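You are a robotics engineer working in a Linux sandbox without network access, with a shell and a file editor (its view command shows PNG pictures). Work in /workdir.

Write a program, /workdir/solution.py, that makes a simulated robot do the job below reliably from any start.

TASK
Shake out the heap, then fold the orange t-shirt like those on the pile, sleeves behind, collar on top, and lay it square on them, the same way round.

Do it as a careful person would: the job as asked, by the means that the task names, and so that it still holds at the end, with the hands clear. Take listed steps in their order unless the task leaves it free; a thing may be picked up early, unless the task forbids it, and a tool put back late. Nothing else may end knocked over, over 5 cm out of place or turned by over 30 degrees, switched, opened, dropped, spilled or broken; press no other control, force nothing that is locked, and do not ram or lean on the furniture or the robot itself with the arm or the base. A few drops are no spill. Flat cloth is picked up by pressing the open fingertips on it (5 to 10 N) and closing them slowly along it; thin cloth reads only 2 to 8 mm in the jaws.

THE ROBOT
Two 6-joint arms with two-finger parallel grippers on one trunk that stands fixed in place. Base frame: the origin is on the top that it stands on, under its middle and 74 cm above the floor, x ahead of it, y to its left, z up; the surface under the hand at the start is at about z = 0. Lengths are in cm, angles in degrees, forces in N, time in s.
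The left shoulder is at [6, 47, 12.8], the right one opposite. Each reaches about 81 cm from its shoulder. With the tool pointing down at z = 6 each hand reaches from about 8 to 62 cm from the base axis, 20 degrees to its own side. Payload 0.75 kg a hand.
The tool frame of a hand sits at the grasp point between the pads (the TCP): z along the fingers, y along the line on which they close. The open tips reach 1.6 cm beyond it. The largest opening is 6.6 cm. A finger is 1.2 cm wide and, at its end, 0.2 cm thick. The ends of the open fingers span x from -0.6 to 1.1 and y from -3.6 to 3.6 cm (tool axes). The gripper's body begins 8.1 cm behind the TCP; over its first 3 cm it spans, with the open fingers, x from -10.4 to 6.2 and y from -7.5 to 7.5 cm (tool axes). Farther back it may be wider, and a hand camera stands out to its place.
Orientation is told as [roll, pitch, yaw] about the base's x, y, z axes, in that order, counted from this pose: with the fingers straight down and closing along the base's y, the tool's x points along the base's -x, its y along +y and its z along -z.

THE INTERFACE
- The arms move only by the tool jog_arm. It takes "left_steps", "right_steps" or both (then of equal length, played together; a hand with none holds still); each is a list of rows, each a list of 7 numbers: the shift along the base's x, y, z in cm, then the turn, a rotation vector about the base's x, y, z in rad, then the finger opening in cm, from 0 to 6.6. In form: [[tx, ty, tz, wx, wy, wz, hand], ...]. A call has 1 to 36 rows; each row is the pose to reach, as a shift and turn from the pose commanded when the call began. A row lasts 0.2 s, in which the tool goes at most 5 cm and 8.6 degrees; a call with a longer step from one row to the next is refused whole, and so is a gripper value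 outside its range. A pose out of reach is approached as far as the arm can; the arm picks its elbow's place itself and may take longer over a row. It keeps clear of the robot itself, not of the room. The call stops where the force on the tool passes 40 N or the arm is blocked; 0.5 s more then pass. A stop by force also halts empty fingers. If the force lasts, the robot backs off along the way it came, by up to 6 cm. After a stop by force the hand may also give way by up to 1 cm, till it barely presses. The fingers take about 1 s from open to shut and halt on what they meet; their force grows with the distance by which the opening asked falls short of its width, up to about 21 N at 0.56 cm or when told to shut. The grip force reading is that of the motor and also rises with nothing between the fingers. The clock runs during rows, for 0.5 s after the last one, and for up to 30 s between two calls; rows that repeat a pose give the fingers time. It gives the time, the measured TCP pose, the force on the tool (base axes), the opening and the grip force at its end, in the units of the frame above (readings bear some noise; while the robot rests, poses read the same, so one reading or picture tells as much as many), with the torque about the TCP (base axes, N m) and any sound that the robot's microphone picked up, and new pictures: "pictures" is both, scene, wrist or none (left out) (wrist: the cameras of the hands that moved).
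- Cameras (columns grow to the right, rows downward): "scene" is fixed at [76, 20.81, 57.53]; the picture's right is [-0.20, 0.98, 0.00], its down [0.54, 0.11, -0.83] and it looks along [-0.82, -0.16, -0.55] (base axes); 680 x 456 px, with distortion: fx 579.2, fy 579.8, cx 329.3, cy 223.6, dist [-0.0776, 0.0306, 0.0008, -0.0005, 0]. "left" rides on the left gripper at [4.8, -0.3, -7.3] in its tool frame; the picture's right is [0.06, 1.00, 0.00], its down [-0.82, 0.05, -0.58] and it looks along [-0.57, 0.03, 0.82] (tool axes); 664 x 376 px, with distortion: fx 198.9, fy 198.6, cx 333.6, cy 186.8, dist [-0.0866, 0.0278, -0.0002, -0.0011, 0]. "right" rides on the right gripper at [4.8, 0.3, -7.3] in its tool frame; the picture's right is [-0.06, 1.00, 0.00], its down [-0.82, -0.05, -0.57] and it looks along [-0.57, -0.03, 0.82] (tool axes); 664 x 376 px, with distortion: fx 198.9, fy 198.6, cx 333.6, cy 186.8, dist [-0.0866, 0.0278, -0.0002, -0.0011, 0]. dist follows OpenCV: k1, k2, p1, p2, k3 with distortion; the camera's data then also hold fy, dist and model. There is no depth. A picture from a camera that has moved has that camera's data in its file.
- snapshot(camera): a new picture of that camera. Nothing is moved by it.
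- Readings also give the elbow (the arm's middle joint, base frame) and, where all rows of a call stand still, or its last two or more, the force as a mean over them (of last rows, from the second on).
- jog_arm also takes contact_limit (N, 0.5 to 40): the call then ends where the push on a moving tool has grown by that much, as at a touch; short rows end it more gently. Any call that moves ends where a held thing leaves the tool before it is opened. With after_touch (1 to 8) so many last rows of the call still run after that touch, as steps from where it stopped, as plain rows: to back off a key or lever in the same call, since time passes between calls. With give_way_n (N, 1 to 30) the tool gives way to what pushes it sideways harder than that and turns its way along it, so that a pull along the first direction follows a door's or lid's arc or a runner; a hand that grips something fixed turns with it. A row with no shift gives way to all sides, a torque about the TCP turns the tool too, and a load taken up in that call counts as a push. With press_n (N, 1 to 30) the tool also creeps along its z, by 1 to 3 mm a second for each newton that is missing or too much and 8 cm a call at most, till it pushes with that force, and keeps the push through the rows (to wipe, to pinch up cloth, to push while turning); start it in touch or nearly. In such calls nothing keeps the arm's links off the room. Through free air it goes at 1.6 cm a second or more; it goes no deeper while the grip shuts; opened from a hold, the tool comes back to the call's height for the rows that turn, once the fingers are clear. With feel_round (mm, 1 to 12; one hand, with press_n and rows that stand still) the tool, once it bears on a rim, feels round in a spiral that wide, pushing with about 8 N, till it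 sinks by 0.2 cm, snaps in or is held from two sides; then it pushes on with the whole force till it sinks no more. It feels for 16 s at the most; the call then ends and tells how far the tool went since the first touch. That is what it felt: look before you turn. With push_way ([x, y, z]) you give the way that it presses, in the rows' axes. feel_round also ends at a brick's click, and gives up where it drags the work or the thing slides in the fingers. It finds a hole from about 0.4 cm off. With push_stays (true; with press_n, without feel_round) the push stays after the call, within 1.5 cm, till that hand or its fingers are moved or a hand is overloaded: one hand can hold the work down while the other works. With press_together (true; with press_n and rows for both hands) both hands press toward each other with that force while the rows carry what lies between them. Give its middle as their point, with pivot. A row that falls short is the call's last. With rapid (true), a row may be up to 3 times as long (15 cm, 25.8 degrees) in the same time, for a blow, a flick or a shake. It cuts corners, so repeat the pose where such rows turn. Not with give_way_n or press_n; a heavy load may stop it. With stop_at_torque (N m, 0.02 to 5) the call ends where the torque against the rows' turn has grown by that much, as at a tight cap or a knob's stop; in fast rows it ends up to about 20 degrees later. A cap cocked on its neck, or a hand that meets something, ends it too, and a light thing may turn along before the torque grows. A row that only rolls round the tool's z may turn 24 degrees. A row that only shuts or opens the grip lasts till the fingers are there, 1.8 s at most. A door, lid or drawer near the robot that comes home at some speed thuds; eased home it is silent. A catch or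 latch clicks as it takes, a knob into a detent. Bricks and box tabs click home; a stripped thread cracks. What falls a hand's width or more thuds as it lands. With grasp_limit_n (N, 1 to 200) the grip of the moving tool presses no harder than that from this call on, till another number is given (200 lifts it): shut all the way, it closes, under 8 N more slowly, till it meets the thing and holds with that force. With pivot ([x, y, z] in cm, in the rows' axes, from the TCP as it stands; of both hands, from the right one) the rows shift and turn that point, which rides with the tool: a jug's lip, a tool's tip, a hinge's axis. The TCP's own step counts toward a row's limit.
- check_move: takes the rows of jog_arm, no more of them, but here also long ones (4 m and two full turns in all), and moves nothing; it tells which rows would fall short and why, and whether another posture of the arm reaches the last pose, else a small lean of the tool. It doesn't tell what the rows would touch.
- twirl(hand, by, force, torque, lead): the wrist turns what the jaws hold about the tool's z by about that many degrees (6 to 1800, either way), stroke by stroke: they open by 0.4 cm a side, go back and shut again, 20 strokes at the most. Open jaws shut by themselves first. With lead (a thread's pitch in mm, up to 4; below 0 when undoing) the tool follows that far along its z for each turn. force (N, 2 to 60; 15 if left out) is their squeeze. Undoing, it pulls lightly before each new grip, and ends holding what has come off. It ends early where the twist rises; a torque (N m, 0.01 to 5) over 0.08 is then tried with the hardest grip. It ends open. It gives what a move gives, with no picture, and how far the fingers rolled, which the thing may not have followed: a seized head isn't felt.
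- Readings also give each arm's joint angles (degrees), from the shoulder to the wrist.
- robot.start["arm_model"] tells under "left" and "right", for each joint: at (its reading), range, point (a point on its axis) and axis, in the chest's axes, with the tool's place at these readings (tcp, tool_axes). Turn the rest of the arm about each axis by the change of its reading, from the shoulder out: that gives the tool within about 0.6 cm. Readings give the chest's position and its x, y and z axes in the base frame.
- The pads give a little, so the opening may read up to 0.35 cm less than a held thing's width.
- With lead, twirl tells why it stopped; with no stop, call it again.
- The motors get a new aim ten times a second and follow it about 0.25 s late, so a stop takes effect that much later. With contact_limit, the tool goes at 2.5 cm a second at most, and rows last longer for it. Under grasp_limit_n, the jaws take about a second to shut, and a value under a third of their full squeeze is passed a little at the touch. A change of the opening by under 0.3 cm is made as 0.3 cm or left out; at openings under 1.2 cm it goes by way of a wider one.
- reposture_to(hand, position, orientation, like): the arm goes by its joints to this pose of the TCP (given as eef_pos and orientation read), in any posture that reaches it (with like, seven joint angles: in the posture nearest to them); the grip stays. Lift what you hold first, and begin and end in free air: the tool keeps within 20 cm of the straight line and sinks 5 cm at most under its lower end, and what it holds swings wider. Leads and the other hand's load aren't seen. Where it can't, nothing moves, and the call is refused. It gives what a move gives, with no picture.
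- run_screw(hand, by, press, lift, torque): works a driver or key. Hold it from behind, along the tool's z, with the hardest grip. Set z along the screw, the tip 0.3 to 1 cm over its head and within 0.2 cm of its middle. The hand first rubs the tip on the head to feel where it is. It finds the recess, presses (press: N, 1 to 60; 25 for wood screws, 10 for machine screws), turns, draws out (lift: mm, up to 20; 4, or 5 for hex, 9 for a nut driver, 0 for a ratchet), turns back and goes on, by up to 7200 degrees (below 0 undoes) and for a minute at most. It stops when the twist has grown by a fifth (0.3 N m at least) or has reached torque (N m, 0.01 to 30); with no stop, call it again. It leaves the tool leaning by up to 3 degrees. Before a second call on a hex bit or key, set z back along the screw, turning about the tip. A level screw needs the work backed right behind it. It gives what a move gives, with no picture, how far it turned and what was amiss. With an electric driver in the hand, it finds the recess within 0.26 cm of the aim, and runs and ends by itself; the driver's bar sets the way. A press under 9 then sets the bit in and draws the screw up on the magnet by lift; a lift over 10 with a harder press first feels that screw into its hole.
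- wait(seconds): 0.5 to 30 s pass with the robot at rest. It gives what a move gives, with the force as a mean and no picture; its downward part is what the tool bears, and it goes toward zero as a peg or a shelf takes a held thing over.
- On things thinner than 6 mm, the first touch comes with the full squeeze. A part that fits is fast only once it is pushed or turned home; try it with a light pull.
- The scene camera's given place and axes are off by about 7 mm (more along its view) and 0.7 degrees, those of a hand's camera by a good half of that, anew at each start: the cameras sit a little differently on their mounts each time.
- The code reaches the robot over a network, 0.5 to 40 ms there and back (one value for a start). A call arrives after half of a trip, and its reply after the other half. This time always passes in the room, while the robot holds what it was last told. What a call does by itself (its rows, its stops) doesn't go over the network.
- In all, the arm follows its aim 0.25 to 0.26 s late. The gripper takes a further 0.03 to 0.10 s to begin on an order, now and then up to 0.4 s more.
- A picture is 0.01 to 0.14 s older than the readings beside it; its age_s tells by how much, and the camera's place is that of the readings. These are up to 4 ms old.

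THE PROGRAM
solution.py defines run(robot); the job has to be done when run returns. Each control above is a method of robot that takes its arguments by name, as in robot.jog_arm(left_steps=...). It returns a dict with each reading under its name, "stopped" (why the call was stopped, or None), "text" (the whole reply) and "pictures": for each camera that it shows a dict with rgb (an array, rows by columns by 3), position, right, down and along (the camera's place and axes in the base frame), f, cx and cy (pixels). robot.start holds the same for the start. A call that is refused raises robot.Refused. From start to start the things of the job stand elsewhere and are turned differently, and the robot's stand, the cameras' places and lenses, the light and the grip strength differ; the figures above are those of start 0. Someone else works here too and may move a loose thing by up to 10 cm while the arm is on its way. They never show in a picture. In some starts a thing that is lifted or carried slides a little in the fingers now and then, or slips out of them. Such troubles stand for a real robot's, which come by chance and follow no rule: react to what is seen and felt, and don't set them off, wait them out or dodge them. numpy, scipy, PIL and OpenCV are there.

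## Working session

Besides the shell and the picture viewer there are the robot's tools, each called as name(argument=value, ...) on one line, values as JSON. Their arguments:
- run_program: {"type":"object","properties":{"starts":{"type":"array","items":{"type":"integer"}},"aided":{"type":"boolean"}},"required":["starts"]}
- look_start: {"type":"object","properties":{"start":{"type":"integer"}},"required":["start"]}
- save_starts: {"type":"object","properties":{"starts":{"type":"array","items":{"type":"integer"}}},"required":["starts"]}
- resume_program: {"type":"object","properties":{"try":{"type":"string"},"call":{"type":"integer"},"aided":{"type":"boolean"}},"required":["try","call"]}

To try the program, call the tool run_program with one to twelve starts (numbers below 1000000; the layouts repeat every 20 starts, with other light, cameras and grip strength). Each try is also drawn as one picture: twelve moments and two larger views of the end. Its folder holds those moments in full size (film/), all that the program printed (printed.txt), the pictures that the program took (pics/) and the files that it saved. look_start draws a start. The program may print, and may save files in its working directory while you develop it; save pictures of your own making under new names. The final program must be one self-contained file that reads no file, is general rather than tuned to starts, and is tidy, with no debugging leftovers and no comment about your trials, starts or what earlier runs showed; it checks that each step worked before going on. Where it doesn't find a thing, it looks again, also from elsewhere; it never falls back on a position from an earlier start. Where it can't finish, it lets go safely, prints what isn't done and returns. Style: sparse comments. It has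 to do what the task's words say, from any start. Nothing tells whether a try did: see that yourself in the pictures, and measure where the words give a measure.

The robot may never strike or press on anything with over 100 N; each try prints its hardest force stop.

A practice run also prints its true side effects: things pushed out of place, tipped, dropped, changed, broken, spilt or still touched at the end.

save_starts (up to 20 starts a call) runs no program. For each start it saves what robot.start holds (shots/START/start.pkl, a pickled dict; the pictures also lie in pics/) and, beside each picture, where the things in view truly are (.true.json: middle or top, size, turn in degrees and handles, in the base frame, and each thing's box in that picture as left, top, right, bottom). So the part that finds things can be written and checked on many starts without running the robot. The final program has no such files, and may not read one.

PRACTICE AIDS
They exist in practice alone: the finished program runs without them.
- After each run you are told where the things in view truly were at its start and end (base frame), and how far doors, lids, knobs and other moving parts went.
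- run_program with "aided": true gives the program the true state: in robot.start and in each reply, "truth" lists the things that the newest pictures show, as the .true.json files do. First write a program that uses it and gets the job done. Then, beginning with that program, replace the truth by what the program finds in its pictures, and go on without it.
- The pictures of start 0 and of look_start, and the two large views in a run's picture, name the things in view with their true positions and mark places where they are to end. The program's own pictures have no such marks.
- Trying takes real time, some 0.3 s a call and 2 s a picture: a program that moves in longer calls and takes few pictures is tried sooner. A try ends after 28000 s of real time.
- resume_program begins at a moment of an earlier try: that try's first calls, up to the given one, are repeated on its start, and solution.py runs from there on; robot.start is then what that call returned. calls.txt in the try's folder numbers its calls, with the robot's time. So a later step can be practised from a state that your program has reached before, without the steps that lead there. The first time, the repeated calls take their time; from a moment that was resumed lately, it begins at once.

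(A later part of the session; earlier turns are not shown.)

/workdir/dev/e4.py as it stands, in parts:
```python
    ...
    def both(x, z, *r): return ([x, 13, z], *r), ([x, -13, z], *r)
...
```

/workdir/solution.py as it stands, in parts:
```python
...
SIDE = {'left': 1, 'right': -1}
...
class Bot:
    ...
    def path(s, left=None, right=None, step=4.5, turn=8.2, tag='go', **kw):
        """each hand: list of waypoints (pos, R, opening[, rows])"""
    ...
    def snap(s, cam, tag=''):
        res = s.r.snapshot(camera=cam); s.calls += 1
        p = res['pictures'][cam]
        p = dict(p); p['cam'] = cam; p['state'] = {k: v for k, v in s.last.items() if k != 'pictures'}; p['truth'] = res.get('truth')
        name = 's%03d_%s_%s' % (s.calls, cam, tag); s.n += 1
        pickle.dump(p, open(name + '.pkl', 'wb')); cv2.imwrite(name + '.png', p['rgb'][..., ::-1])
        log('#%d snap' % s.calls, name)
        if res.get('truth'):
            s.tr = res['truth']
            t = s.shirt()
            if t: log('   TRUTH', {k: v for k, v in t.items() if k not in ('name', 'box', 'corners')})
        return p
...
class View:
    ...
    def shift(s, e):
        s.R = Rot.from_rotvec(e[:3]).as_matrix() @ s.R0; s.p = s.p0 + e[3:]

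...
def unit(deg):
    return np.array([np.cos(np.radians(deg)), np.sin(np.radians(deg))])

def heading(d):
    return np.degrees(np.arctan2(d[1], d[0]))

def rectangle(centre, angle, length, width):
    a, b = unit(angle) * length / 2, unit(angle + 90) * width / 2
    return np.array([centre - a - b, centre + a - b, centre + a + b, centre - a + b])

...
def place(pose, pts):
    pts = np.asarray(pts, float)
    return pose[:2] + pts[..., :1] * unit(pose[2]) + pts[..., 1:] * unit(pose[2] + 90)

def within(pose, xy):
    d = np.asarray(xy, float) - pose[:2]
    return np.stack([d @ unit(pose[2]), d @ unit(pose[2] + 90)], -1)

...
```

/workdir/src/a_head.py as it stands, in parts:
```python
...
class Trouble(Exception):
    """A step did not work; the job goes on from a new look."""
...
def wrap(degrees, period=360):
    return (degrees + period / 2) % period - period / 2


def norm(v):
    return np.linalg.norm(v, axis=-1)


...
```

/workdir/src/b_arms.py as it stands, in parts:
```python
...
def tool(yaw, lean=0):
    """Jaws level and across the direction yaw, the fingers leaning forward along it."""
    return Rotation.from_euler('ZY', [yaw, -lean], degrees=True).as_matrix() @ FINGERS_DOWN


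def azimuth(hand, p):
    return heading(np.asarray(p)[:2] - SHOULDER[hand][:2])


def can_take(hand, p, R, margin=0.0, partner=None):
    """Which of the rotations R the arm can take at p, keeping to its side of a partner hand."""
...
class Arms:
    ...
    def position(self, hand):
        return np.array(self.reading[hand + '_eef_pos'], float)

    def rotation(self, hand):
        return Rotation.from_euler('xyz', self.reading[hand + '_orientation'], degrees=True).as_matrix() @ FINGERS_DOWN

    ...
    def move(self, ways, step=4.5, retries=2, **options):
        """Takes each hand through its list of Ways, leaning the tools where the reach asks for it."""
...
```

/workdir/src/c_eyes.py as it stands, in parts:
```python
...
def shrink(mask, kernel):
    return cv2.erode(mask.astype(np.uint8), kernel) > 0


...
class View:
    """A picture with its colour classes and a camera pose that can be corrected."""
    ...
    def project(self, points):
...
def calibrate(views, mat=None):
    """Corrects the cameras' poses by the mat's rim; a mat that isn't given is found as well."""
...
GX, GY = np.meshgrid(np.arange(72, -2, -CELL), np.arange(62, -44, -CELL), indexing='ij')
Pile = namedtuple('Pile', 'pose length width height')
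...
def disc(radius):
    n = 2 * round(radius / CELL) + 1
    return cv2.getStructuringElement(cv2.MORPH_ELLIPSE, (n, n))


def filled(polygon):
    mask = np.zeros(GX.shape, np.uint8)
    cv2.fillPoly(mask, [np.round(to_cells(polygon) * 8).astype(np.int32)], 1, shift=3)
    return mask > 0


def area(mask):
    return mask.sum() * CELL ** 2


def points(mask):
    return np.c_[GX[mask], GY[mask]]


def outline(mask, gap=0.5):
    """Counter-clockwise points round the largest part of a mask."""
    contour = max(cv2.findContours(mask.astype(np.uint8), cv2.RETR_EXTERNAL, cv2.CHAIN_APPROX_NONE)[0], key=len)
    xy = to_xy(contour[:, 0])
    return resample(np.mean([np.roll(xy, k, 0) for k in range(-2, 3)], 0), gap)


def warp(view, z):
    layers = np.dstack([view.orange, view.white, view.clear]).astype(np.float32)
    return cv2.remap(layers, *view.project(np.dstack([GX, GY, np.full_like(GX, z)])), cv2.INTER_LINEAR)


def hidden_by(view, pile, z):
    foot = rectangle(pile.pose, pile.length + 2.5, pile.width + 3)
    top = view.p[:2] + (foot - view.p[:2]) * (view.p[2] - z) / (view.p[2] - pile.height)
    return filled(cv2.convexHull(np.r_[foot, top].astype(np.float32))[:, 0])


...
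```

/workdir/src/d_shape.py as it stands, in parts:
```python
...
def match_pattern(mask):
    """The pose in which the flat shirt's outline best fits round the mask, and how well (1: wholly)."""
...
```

View /workdir/v/a.png

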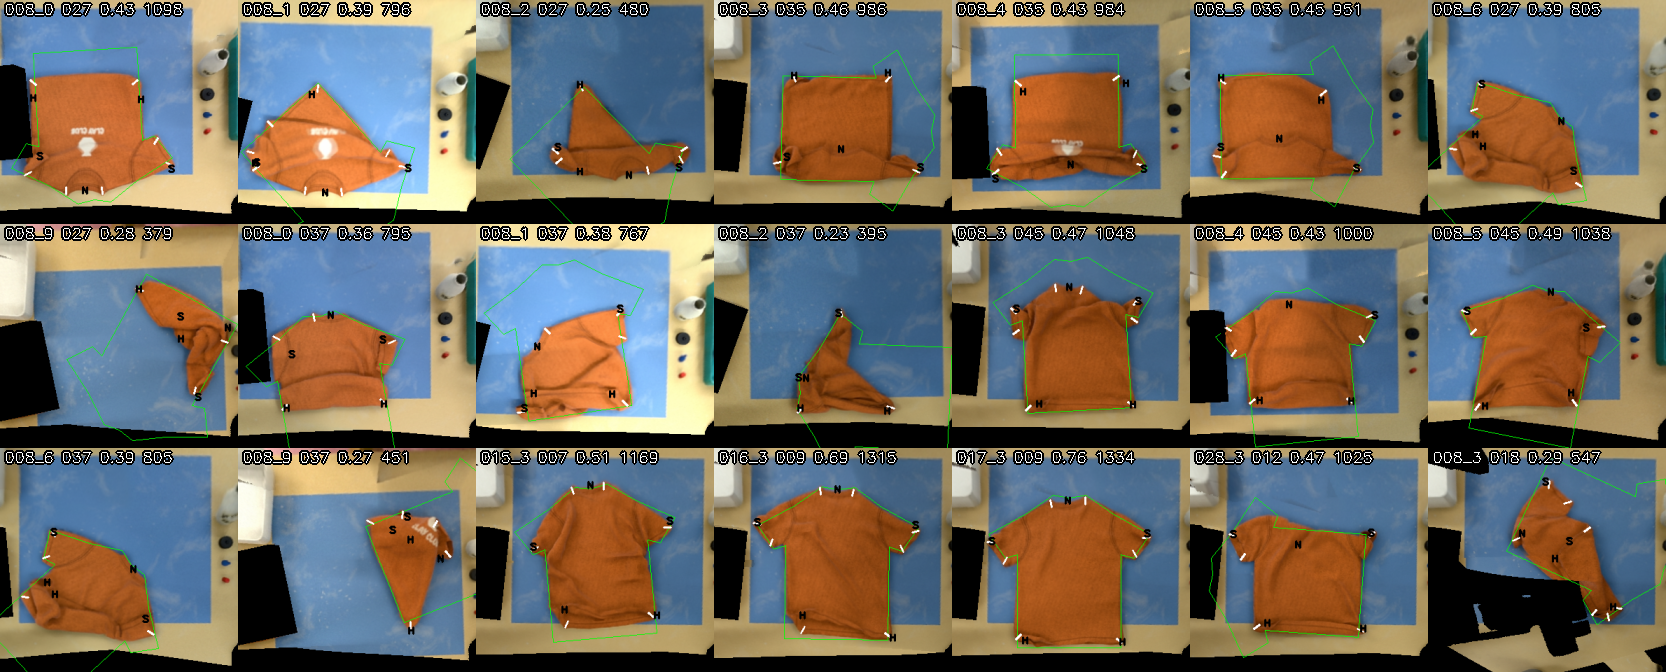

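```bash
cd /workdir && cat > src/e_job.py <<'P'
# ---------------------------------------------------------------- the job

STANCE_ANGLES = np.array([(yaw, lean) for yaw in range(-180, 180, 6) for lean in (-24, -12, 0, 8, 16, 24, 30, 36, 42)])
STANCES = np.array([tool(*angles) for angles in STANCE_ANGLES])
Touch = namedtuple('Touch', 'point rotation cost')
Sight = namedtuple('Sight', 'mask print pose score')


class Hands:
    """Looking at the table and handling cloth on it."""

    def __init__(self, robot):
        self.arms = Arms(robot)
        self.mat = self.pile = None
        self.lane = 0.0

    def look(self, spots):
        ways = {h: [Way(spot, tool(0), 6.6)] for h, spot in spots.items()}
        return [View(p) for p in self.arms.move(ways, pictures='wrist')['pictures'].values()]

    def look_over_mat(self):
        stops = sorted([(19, 30), (40, 26)], key=lambda stop: abs(stop[0] - self.arms.position('left')[0]))
        return [view for x, z in stops for view in self.look({h: (x, self.lane + 14 * SIDE[h], z) for h in HANDS})]

    def survey(self):
        views = self.look_over_mat()
        calibrate(views, self.mat)
        things, white = from_above(views, 0.6, self.pile)
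        mat = filled(rectangle(self.mat, *self.mat[3:]))
        things = [thing for thing in things if area(thing & mat) > 30]
        if not things:
            raise Trouble('the shirt is not in view')
        return Sight(things[0], white & shrink(things[0], disc(1)), *match_pattern(things[0]))

    def parked(self, hand):
        return [Way(at(self.arms.position(hand), max(self.arms.position(hand)[2], 16))),
                Way((28, self.lane + 36 * SIDE[hand], 28), tool(-20 * SIDE[hand]))]

    def stance(self, hand, xy, yaw, partner=None, period=360, strict=1.0):
        """The best way to set a hand's tips on the cloth at xy, facing about yaw; None if there is none."""
        tips = at(xy, 0.3)
        partner = None if partner is None else at(partner, 0)
        good = can_take(hand, tips + UP, STANCES, 1, partner) & can_take(hand, tips + 7 * UP, STANCES, 0.3, partner)
        body = tips + (GRIPPER_BODY - [0, 0, 1.6]) @ STANCES.transpose(0, 2, 1)
        across = within(self.mat, body[..., :2])[..., 1]
        beside = ((across < -self.mat[4] / 2 - 0.5) & (body[..., 2] < 9.5)) | ((across > self.mat[4] / 2 - 6) & (body[..., 2] < 6.5))
        good &= ~beside.any(1)
        cost = strict * np.abs(wrap(STANCE_ANGLES[:, 0] - yaw, period)) + 0.6 * np.abs(STANCE_ANGLES[:, 1])
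        cost += 0.1 * np.abs(wrap(STANCE_ANGLES[:, 0] - azimuth(hand, xy)))
        best = np.where(good, cost, np.inf).argmin()
        return Touch(np.array(xy, float), STANCES[best], cost[best]) if good[best] else None

    def facing(self, p, q, strict=1.0):
        """Touches for both hands at two points, facing each other; None if they can't be had."""
        options = []
        for left, right in ((p, q), (q, p)):
            if left[1] > right[1] - 3:
                pair = {'left': self.stance('left', left, heading(right - left), right, strict=strict),
                        'right': self.stance('right', right, heading(left - right), left, strict=strict)}
                if all(pair.values()):
                    options.append(pair)
        return min(options, key=lambda pair: sum(t.cost for t in pair.values()), default=None)

    def set_down(self, touches, opening, height=0.6):
        ways = {}
        for h, t in touches.items():
            above = at(t.point, height) - 1.6 * t.rotation[:, 2]
            ways[h] = [Way(at(self.arms.position(h), max(self.arms.position(h)[2], 10))),
                       Way(above + 9 * UP, t.rotation, opening), Way(above)]
        for h in set(HANDS) - set(touches):
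            ways[h] = self.parked(h)
        self.arms.move(ways)

    def pinch(self, touches, opening=4.5, height=0.6):
        self.set_down(touches, opening, height)
        self.arms.move({h: [Way(rows=2), Way(opening=0, rows=5), Way()] for h in touches}, press_n=5, grasp_limit_n=6)
        self.arms.shift({h: 4 * UP for h in touches}, step=1.5)
        self.check_grip(touches)

    def check_grip(self, hands):
        if min(map(self.arms.width, hands)) < 0.07:
            raise Trouble('the jaws are empty')

    def let_go(self, wipes):
        """Opens the jaws, wipes the cloth off them the given way and rises."""
        ways = {}
        for h, wipe in wipes.items():
            p = self.arms.position(h)
            ways[h] = [Way(opening=3), Way(p + at(wipe, 0.5), rows=2), Way(p + at(wipe, 12))]
        self.arms.move(ways)

    def shake(self, hands):
        ways = {h: [Way(self.arms.position(h) - depth * UP) for depth in (10, 10, 0, 0) * 2] for h in hands}
        self.arms.move(ways, step=14, rapid=True)

    def abreast(self, half, stops, **options):
        """Both hands, this far to either side of the lane, go through stops of (x, z, lean)."""
        self.arms.move({h: [Way((x, self.lane + half * SIDE[h], z), tool(-84 * SIDE[h], lean)) for x, z, lean in stops]
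                        for h in HANDS}, **options)

    def span(self):
        return norm(self.arms.position('left') - self.arms.position('right'))

    def stretch(self):
        """Draws the hands apart till the cloth between them is taut."""
        for turn in range(8):
            hand, before = HANDS[turn % 2], self.span()
            self.arms.move({hand: [Way(rows=8)]}, press_n=2, push_way=[0, SIDE[hand], 0])
            if self.span() < before + 1.8 or self.span() > 46:
                break

    def shake_out(self, hand, touch):
        """Lifts the shirt by one point, shakes it and draws it out along the mat's diagonal."""
        self.pinch({hand: touch})
        side = SIDE[hand]
        top, far, near = (36, self.lane + 14 * side, 53), (54, self.lane + 14 * side, 49), (22, self.lane - 12 * side, 3.5)
        self.arms.move({hand: [Way(self.arms.position(hand) + 10 * UP), Way(top, tool(azimuth(hand, top), 55))]})
        self.shake([hand])
        self.check_grip([hand])
        self.arms.move({hand: [Way(far), Way(rows=2), Way(near, tool(azimuth(hand, near), 25))]})
        self.let_go({hand: np.zeros(2)})
        return np.array([near[:2], near[:2]])

    def spread(self, touches, start, end):
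        """Lifts the shirt by two points, shakes it taut and lays it down from x = start to x = end."""
        self.pinch(touches)
        half = self.span() / 2 - 0.3
        self.arms.shift({h: 8 * UP for h in HANDS})
        self.abreast(half, [(36, 47, 40)])
        self.check_grip(HANDS)
        self.stretch()
        half = self.span() / 2 - 0.3
        self.abreast(half, [(36, 47, 40)])
        self.shake(HANDS)
        self.check_grip(HANDS)
        way = np.sign(end - start)
        top = abs(end - start)
        self.abreast(half, [(start, top, 40)] * 3 + [(end - 4 * way, 4.5, 16), (end, 2.4, 16)])
        held = np.array([self.arms.position(h)[:2] for h in HANDS])
        self.let_go({h: np.array([2.5 * way, 0.8 * SIDE[h]]) for h in HANDS})
        return held


P
cat > src/f_steps.py <<'P'
def distance_to_segment(xy, ends):
    d = ends[1] - ends[0]
    share = np.clip((xy - ends[0]) @ d / (d @ d + 1e-9), 0, 1)
    return norm(xy - ends[0] - share[..., None] * d)


class Job(Hands):
    def find_places(self):
        views = self.look_over_mat() + self.look({'left': (36, 34, 34)}) + self.look({'left': (22, 34, 34)})
        self.mat = calibrate(views)
        self.pile = pile_in(views, 4.0)
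        self.find_pile()
        edge = rectangle(self.pile.pose, self.pile.length, self.pile.width)[:, 1].min()
        self.lane = np.clip(min(0, edge - 24.5), self.mat[1] - 3.5, self.mat[1] + 3.5)

    def find_pile(self):
        x, y = self.pile.pose[:2]
        views = self.look({'left': (x - 7, y, 37)}) + self.look({'left': (x - 7, y - 16, 30)})
        calibrate(views, self.mat)
        self.pile = pile_in(views[:1], print_height(views, self.pile), self.pile)

    def take_tip(self, sight, held):
        """Shakes the shirt out by the sharpest tip that lies far from where it was last held."""
        far = lambda tip: 0 if held is None else distance_to_segment(tip.point, held)
        for tip in sorted(tips(sight.mask), key=lambda tip: tip.angle - 4 * far(tip)):
            xy = tip.point + 1.8 * tip.inward
            options = [(self.stance(h, xy, heading(tip.inward), period=180, strict=0.3), h) for h in HANDS]
            options = [option for option in options if option[0]]
            if options:
                touch, hand = min(options, key=lambda option: option[0].cost + norm(xy - SHOULDER[option[1]][:2]))
                return self.shake_out(hand, touch)
        raise Trouble('the shirt is out of reach')

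    def free_pair(self, sight, held):
        """Two tips that hung free and have the shirt to one side of them."""
        found, cloth = tips(sight.mask), points(sight.mask)[::20]
        free = np.array([distance_to_segment(tip.point, held) for tip in found])
        worth = free / free.max() + np.clip([(170 - tip.angle) / 80 for tip in found], 0, 1)
        pairs = []
        for i, a in enumerate(found):
            for j, b in enumerate(found[:i]):
                length = norm(a.point - b.point)
                if 19 < length < 50:
                    share = np.mean((cloth - a.point) @ unit(heading(b.point - a.point) + 90) > 0)
                    pairs.append((worth[i] + worth[j] + length / 40 - 4 * min(share, 1 - share), a, b))
        for _, a, b in sorted(pairs, key=lambda pair: -pair[0]):
            touches = self.facing(a.point + 1.8 * a.inward, b.point + 1.8 * b.inward, strict=0.5)
            if touches:
                return touches

    def known_pair(self, sight, rim, inward):
        """Touches at a point of the pattern's rim and at its mirror image, if the cloth reaches out to both."""
        seen, spots = outline(sight.mask), []
        for mirror in ([1, 1], [1, -1]):
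            wanted = place(sight.pose, np.multiply(rim, mirror))
            nearest = seen[norm(seen - wanted).argmin()]
            if norm(nearest - wanted) > 2.5:
                return None
            spots.append(nearest + place(sight.pose, np.multiply(inward, mirror)) - sight.pose[:2])
        return self.facing(*spots)

    def lay_face_down(self, sight, touches, length):
        left, right = touches['left'].point, touches['right'].point
        lies_beyond = (sight.pose[:2] - right) @ unit(heading(left - right) - 90) > 0
        if lies_beyond == (area(sight.print) < 6):
            return self.spread(touches, 60, 57 - length)
        end = min(length + 20, self.mat[0] + self.mat[3] / 2 - 1)
        return self.spread(touches, max(15, end - length - 3), end)

    def open_step(self, sight, held, steps):
        if sight.score > 0.5:
            for rim, inward, length in (((16, 13), (-1.6, -0.4), 38), ((-21.8, 14.8), (1.5, -1.6), 42)):
                touches = self.known_pair(sight, rim, inward)
                if touches:
                    return self.lay_face_down(sight, touches, length)
        rim = outline(sight.mask, 1)
        if held is not None and norm(rim[:, None] - rim).max() > 38:
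            touches = self.free_pair(sight, held)
            if touches:
                return self.spread(touches, 60, 17)
        return self.take_tip(sight, held)


P
cat >> src/c_eyes.py <<'P'
def pile_in(views, height, near=None):
    """The pile: the orange rectangle with a print on it. The print lies away from the collar."""
    things, white = from_above(views, height)
    found = []
    for thing in things:
        centre, sides, angle = cv2.minAreaRect(outline(thing).astype(np.float32))
        mark = white & shrink(thing, disc(0.6))
        fill = area(thing) / (sides[0] * sides[1])
        if area(mark) > 8 and fill > 0.8 and (near is None or norm(centre - near.pose[:2]) < 16):
            angle += 90 * (sides[1] > sides[0])
            angle += 180 * ((points(mark).mean(0) - centre) @ unit(angle) > 0)
            found.append((fill, Pile(np.r_[centre, wrap(angle)], max(sides), min(sides), height)))
    if not found:
        raise Trouble('the pile is not in view')
    return max(found, key=lambda f: f[0])[1]


def print_height(views, pile):
    """The height at which two views see the pile's print at the same place."""
    top = filled(rectangle(pile.pose, pile.length - 3, pile.width - 5))
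    marks = [(warp(view, pile.height)[..., 1] > 0.4) & top for view in views]
    if min(map(area, marks)) < 8:
        return pile.height
    spots = [points(mark).mean(0) for mark in marks]
    slopes = [(view.p[:2] - spot) / (view.p[2] - pile.height) for view, spot in zip(views, spots)]
    d = slopes[0] - slopes[1]
    return pile.height + np.clip((spots[1] - spots[0]) @ d / (d @ d), -3, 3)


P
cat > src/y_dev.py <<'P'
# ================================================================ development only
import time, pickle
_log = open('log.txt', 'a')
def log(*a): print(*a, file=_log, flush=True)
np.set_printoptions(precision=1, suppress=True)

class Proxy:
    def __init__(s, robot):
        s.r, s.start, s.Refused, s.calls, s.t0, s.tr = robot, robot.start, robot.Refused, 0, time.time(), {}
        s.note(robot.start)
    def note(s, res):
        for t in res.get('truth') or []:
            s.tr[t['name'] + (str(round(t['centre'][2])) if 'folded' in t['name'] else '')] = t
    def jog_arm(s, **kw):
        import sys
        f = sys._getframe(2)
        while f.f_code.co_name in ('move', 'shift', 'abreast'): f = f.f_back
        res = s.r.jog_arm(**kw); s.calls += 1; s.note(res)
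        hs = [h for h in HANDS if h + '_steps' in kw]
        log('#%d [%s] t=%.1f r=%.0f n=%d' % (s.calls, f.f_code.co_name, res['t'], time.time() - s.t0, len(kw[hs[0] + '_steps'])), ' | '.join('%s %s %s F%s w%s' % (h[0], np.array(res[h + '_eef_pos']), np.round(res[h + '_orientation']).astype(int), np.round(res[h + '_ft_force']).astype(int), res[h + '_gripper_width']) for h in hs))
        for l in res['text'].split('\n'):
            if not l.startswith(('t:', 'left_', 'right_', 'chest', 'left joints allow', 'right joints allow', 'stops so far')): log('      >', l)
        return res
    def snap(s, tag='', cam='scene'):
        res = s.r.snapshot(camera=cam); s.calls += 1; s.note(res)
        cv2.imwrite('s%03d_%s.png' % (s.calls, tag), res['pictures'][cam]['rgb'][..., ::-1])
    def shirt(s):
        return s.tr.get('orange t-shirt')

def mosaic(views, z, pile=None):
    total = np.zeros(GX.shape); acc = np.zeros(GX.shape + (3,))
    for v in views:
        im = cv2.remap(np.dstack([v.rgb, v.clear]).astype(np.float32), *v.project(np.dstack([GX, GY, np.full_like(GX, z)])), cv2.INTER_LINEAR)
        seen = im[..., 3] > .99
        if pile: seen &= ~hidden_by(v, pile, z)
        h = v.p[2] - z; steep = h * h / (h * h + (GX - v.p[0]) ** 2 + (GY - v.p[1]) ** 2)
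        w = np.minimum(cv2.distanceTransform(seen.astype(np.uint8), cv2.DIST_L2, 3) / 10, 1) * steep ** 6 / h ** 2
        total += w; acc += im[..., :3] * w[..., None]
    return np.clip(acc / np.maximum(total, 1e-15)[..., None], 0, 255).astype(np.uint8)[..., ::-1].copy()

_from_above = from_above
LAST = {}
def from_above(views, z, pile=None):
    LAST.update(views=views, z=z, pile=pile)
    return _from_above(views, z, pile)

class Dev(Job):
    def __init__(s, robot):
        s.px = Proxy(robot); super().__init__(s.px); s.name = None; s.marks = []
    def dump(s):
        if s.name: pickle.dump(s.data, open(s.name + '.pkl', 'wb'))
    def survey(s, *a, **k):
        sight = super().survey(*a, **k); t = s.px.shirt()
        s.name = 'o%03d' % s.px.calls
        cv2.imwrite(s.name + '.png', mosaic(LAST['views'], LAST['z'], LAST['pile']))
        s.data = dict(mask=sight.mask, print=sight.print, pose=sight.pose, score=sight.score, truth=t, mat=s.mat, pile=tuple(s.pile), lane=s.lane, marks=[])
        s.dump()
        log('SURVEY', s.name, 'area %.0f print %.0f score %.2f' % (area(sight.mask), area(sight.print), sight.score), sight.pose, t and t['lies_open'])
        return sight
    def set_down(s, touches, *a, **k):
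        if s.name:
            s.data['marks'] += [(h, t.point, t.rotation[:2, 1]) for h, t in touches.items()]; s.dump()
        return super().set_down(touches, *a, **k)
    def find_pile(s, *a, **k):
        r = super().find_pile(*a, **k)
        t = max([t for t in s.px.tr.values() if 'folded' in t['name']], key=lambda t: t['centre'][2], default=None)
        log('PILE', s.pile.pose, np.array(s.pile[1:]), 'true', t and (t['centre'], t['yaw'] + 90))
        cv2.imwrite('q%03d.png' % s.px.calls, mosaic(LAST['views'], LAST['z']))
        return r

P
cat > src/z1.py <<'P'
def run(robot):
    job = Dev(robot)
    job.find_places(); log('MAT', job.mat, job.lane)
    held = None
    for step in range(7):
        sight = job.survey()
        try:
            held = job.open_step(sight, held, step)
        except Trouble as e:
            log('TROUBLE', e)
            job.let_go({h: np.zeros(2) for h in HANDS if job.arms.opening[h] < 1} or {'left': np.zeros(2)})
    job.survey()
P
cat > tools/build.sh <<'P'
#!/bin/bash
cd /workdir; cat src/[a-x]_*.py > solution.py; [ -n "$1" ] && cat src/y_dev.py src/$1.py >> solution.py; python3 -c "import ast;ast.parse(open('solution.py').read())"
P
chmod +x tools/build.sh; tools/build.sh z1
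cat > tools/fake.py <<'P'
# kinematic stand-in: replays stored pictures, checks row limits
import sys,pickle,glob,os,time
os.makedirs('/tmp/fake',exist_ok=True); src=open('/workdir/solution.py').read(); os.chdir('/tmp/fake')
if os.path.exists('log.txt'): os.remove('log.txt')
exec(src)
class Fake:
    Refused=Exception
    def __init__(s,k=3):
        s.start=pickle.load(open(f'/workdir/shots/{k}/start.pkl','rb')); s.s=dict(s.start); s.s['pictures']={}
    def jog_arm(s,**kw):
        r=dict(s.s); k=3 if kw.get('rapid') else 1
        for h in HANDS:
            rows=kw.get(h+'_steps')
            if rows is None: continue
            a=np.array(rows); assert 1<=len(a)<=36
            assert norm(np.diff(np.r_[np.zeros((1,3)),a[:,:3]],axis=0)).max()<=5*k
            Rs=Rotation.from_rotvec(np.r_[np.zeros((1,3)),a[:,3:6]]); assert np.degrees((Rs[1:]*Rs[:-1].inv()).magnitude()).max()<=8.6*k
            R0=Rotation.from_euler('xyz',r[h+'_orientation'],degrees=True)
            for i in range(len(a)):
                if not can_take(h,r[h+'_eef_pos']+a[i,:3],((Rs[i+1]*R0).as_matrix()@FINGERS_DOWN)[None],-0.7)[0]: log('   INFEASIBLE',h,i,r[h+'_eef_pos']+a[i,:3])
            r[h+'_eef_pos']=list(r[h+'_eef_pos']+a[-1,:3]); r[h+'_orientation']=list((Rs[-1]*R0).as_euler('xyz',degrees=True)); r[h+'_gripper_width']=max(.4,round(a[-1,6],1))
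        r['t']+=len(a)*.2+.5; r['text']='t:'; s.s=r; return r
P
cat > /tmp/t1.py <<'P'
exec(open('/workdir/tools/fake.py').read())
job=Dev(Fake())
for k in (0,1,2,3,4,5,6,9):
    vs=[View(pickle.load(open(f,'rb'))) for f in sorted(glob.glob(f'/workdir/runs/008_start{k}/p00[1-4]*start.pkl'))]
    mat=calibrate(vs); p=pile_in(vs,4.0); print(k,mat,p.pose,np.array(p[1:]), print_height([vs[-1],vs[0]],p))
job.mat=np.array([41.8,-7.5,0,48,55]); job.lane=-4
for f,held in (('008_start3/o004_start',None),('008_start3/o018_band1',np.array([[20,-21],[20,-21.]])),('008_start3/o035_sleeves',np.array([[20,-27],[20,12.]])),('016_start3/o009_b',None)):
    d=pickle.load(open(f'/workdir/runs/{f}.pkl','rb')); m=d['mask']; t0=time.time()
    print(job.open_step(Sight(m,m&False,*match_pattern(m)),held,0),time.time()-t0)
P
python3 /tmp/t1.py; cut -c1-150 /tmp/fake/log.txt
```

```text
0 [42.1  2.4  0.2 47.9 55. ] [34.  32.   4.2] [22.4 19.5  4. ] 3.6264187081069292
1 [37.4  2.6 -1.3 48.1 55.1] [ 30.   40.1 -14.6] [22.5 18.5  4. ] 3.692994252899953
2 [42.6 -7.6  0.8 48.2 55.5] [ 33.7  34.4 -19. ] [21.6 19.1  4. ] 3.8155386389564336
3 [41.8 -7.6 -0.6 47.8 54.9] [32.  32.  -5.8] [22.5 19.7  4. ] 3.4697241570415245
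4 [37.4 -2.4  0.7 47.3 54.2] [29.1 29.7  3.5] [22.1 19.4  4. ] 3.7524396438912015
5 [41.9  2.8  0.3 48.2 55.3] [31.5 45.5 11.8] [22.5 19.1  4. ] 3.7041133213124993
6 [42.2 -2.8 -0.1 48.2 55.2] [31.  38.1  5.5] [22.3 18.7  4. ] 3.6396321680872794
9 [31.9 -6.9  1.8 47.4 54.3] [24.1 26.5  9.3] [23.1 19.1  4. ] 7.0
[[22  8]
 [22  8]] 0.18152117729187012
[[ 17.    4.4]
 [ 17.  -12.4]] 0.2425854206085205
[[ 17.    8.3]
 [ 17.  -16.3]] 0.25867748260498047
[[ 58.    8.5]
 [ 58.  -16.5]] 0.2165532112121582
#1 [set_down] t=2.9 r=3 n=12 l [28. 32. 28.] [  0   0 -20] F[0 0 0] w6.6 | r [ 31.  -11.7   2.2] [ 0  0 72] F[-1  0  0] w4.5
#2 [pinch] t=5.0 r=3 n=8 r [ 31.  -11.7   2.2] [ 0  0 72] F[-1  0  0] w0.4
#3 [pinch] t=6.1 r=3 n=3 r [ 31.  -11.7   6.2] [ 0  0 72] F[-1  0  0] w0.4
#4 [shake_out] t=9.0 r=3 n=12 r [ 36. -18.  53.] [  0 -55  44] F[-1  0  0] w0.4
#5 [shake] t=11.1 r=3 n=8 r [ 36. -18.  53.] [  0 -55  44] F[-1  0  0] w0.4
#6 [shake_out] t=16.0 r=3 n=22 r [22.   8.   3.5] [  0 -25  74] F[-1  0  0] w0.4
#7 [let_go] t=17.7 r=3 n=6 r [22.   8.  15.5] [  0 -25  74] F[-1  0  0] w3.0
#8 [set_down] t=20.6 r=3 n=12 l [41.7  4.5  2.1] [  0 -24 -30] F[0 0 0] w4.5 | r [56.6 -5.5  1.9] [  0 -36  84] F[-1  0  0] w4.5
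#9 [pinch] t=22.7 r=3 n=8 l [41.7  4.5  2.1] [  0 -24 -30] F[0 0 0] w0.4 | r [56.6 -5.5  1.9] [  0 -36  84] F[-1  0  0] w0.4
#10 [pinch] t=23.8 r=3 n=3 l [41.7  4.5  6.1] [  0 -24 -30] F[0 0 0] w0.4 | r [56.6 -5.5  5.9] [  0 -36  84] F[-1  0  0] w0.4
#11 [spread] t=24.7 r=3 n=2 l [41.7  4.5 14.1] [  0 -24 -30] F[0 0 0] w0.4 | r [56.6 -5.5 13.9] [ -1 -37  84] F[-1  0  0] w0.4
#12 [spread] t=27.4 r=3 n=11 l [36.   4.7 47. ] [ 13 -51 -86] F[0 0 0] w0.4 | r [ 36.  -12.7  47. ] [  0 -46  84] F[-1  0  0] w0.4
#13 [stretch] t=29.5 r=3 n=8 l [36.   4.7 47. ] [ 13 -51 -86] F[0 0 0] w0.4
#14 [spread] t=30.4 r=3 n=2 l [36.   4.4 47. ] [ 13 -51 -86] F[0 0 0] w0.4 | r [ 36.  -12.4  47. ] [  0 -46  84] F[-1  0  0] w0.4
#15 [shake] t=32.5 r=3 n=8 l [36.   4.4 47. ] [ 13 -51 -86] F[0 0 0] w0.4 | r [ 36.  -12.4  47. ] [  0 -46  84] F[-1  0  0] w0.4
#16 [spread] t=39.0 r=3 n=30 l [17.   4.4  2.4] [  1 -18 -84] F[0 0 0] w0.4 | r [ 17.  -12.4   2.4] [  2 -17  84] F[-1  0  0] w0.4
#17 [let_go] t=40.7 r=3 n=6 l [14.5  5.2 14.4] [ -5 -18 -84] F[0 0 0] w3.0 | r [ 14.5 -13.2  14.4] [  2 -17  84] F[-1  0  0] w3.0
#18 [set_down] t=43.2 r=3 n=10 l [44.8  6.7  2.2] [  0   0 -90] F[0 0 0] w4.5 | r [ 44.9 -19.2   2.2] [ 0  0 90] F[-1  0  0] w4.5
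#19 [pinch] t=45.3 r=3 n=8 l [44.8  6.7  2.2] [  0   0 -90] F[0 0 0] w0.4 | r [ 44.9 -19.2   2.2] [ 0  0 90] F[-1  0  0] w0.4
#20 [pinch] t=46.4 r=3 n=3 l [44.8  6.7  6.2] [  0   0 -90] F[0 0 0] w0.4 | r [ 44.9 -19.2   6.2] [ 0  0 90] F[-1  0  0] w0.4
#21 [spread] t=47.3 r=3 n=2 l [44.8  6.7 14.2] [  2   0 -90] F[0 0 0] w0.4 | r [ 44.9 -19.2  14.2] [ 0  0 90] F[-1  0  0] w0.4
#22 [spread] t=49.4 r=3 n=8 l [36.   8.6 47. ] [  8 -47 -85] F[0 0 0] w0.4 | r [ 36.  -16.6  47. ] [  1 -42  84] F[-1  0  0] w0.4
#23 [stretch] t=51.5 r=3 n=8 l [36.   8.6 47. ] [  8 -47 -85] F[0 0 0] w0.4
#24 [spread] t=52.4 r=3 n=2 l [36.   8.3 47. ] [  5 -49 -85] F[0 0 0] w0.4 | r [ 36.  -16.3  47. ] [  1 -42  84] F[-1  0  0] w0.4
#25 [shake] t=54.5 r=3 n=8 l [36.   8.3 47. ] [  5 -49 -85] F[0 0 0] w0.4 | r [ 36.  -16.3  47. ] [  1 -42  84] F[-1  0  0] w0.4
#26 [spread] t=60.8 r=3 n=29 l [17.   8.3  2.4] [  0 -16 -84] F[0 0 0] w0.4 | r [ 17.  -16.3   2.4] [  0 -16  84] F[-1  0  0] w0.4
#27 [let_go] t=62.5 r=3 n=6 l [14.5  9.1 14.4] [ -4 -16 -84] F[0 0 0] w3.0 | r [ 14.5 -17.1  14.4] [  0 -16  84] F[-1  0  0] w3.0
#28 [set_down] t=65.4 r=4 n=12 l [51.3  8.5  2.1] [  0 -16 -96] F[0 0 0] w4.5 | r [ 48.7 -17.5   2.2] [ 0  0 84] F[-1  0  0] w4.5
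#29 [pinch] t=67.5 r=4 n=8 l [51.3  8.5  2.1] [  0 -16 -96] F[0 0 0] w0.4 | r [ 48.7 -17.5   2.2] [ 0  0 84] F[-1  0  0] w0.4
#30 [pinch] t=68.6 r=4 n=3 l [51.3  8.5  6.1] [  0 -16 -96] F[0 0 0] w0.4 | r [ 48.7 -17.5   6.2] [ 0  0 84] F[-1  0  0] w0.4
#31 [spread] t=69.5 r=4 n=2 l [51.3  8.5 14.1] [  2 -17 -96] F[0 0 0] w0.4 | r [ 48.7 -17.5  14.2] [ 0  0 84] F[-1  0  0] w0.4
#32 [spread] t=71.8 r=4 n=9 l [36.   8.8 47. ] [  8 -47 -85] F[0 0 0] w0.4 | r [ 36.  -16.8  47. ] [ -2 -40  84] F[-1  0  0] w0.4
#33 [stretch] t=73.9 r=4 n=8 l [36.   8.8 47. ] [  8 -47 -85] F[0 0 0] w0.4
#34 [spread] t=74.8 r=4 n=2 l [36.   8.5 47. ] [  5 -49 -85] F[0 0 0] w0.4 | r [ 36.  -16.5  47. ] [  1 -42  84] F[-1  0  0] w0.4
#35 [shake] t=76.9 r=4 n=8 l [36.   8.5 47. ] [  5 -49 -85] F[0 0 0] w0.4 | r [ 36.  -16.5  47. ] [  1 -42  84] F[-1  0  0] w0.4
#36 [spread] t=81.6 r=4 n=21 l [58.   8.5  2.4] [  8 -18 -84] F[0 0 0] w0.4 | r [ 58.  -16.5   2.4] [  0 -16  84] F[-1  0  0] w0.4
#37 [let_go] t=83.3 r=4 n=6 l [60.5  9.3 14.4] [ 22 -22 -85] F[0 0 0] w3.0 | r [ 60.5 -17.3  14.4] [ -7 -23  84] F[-1  0  0] w3.0
```

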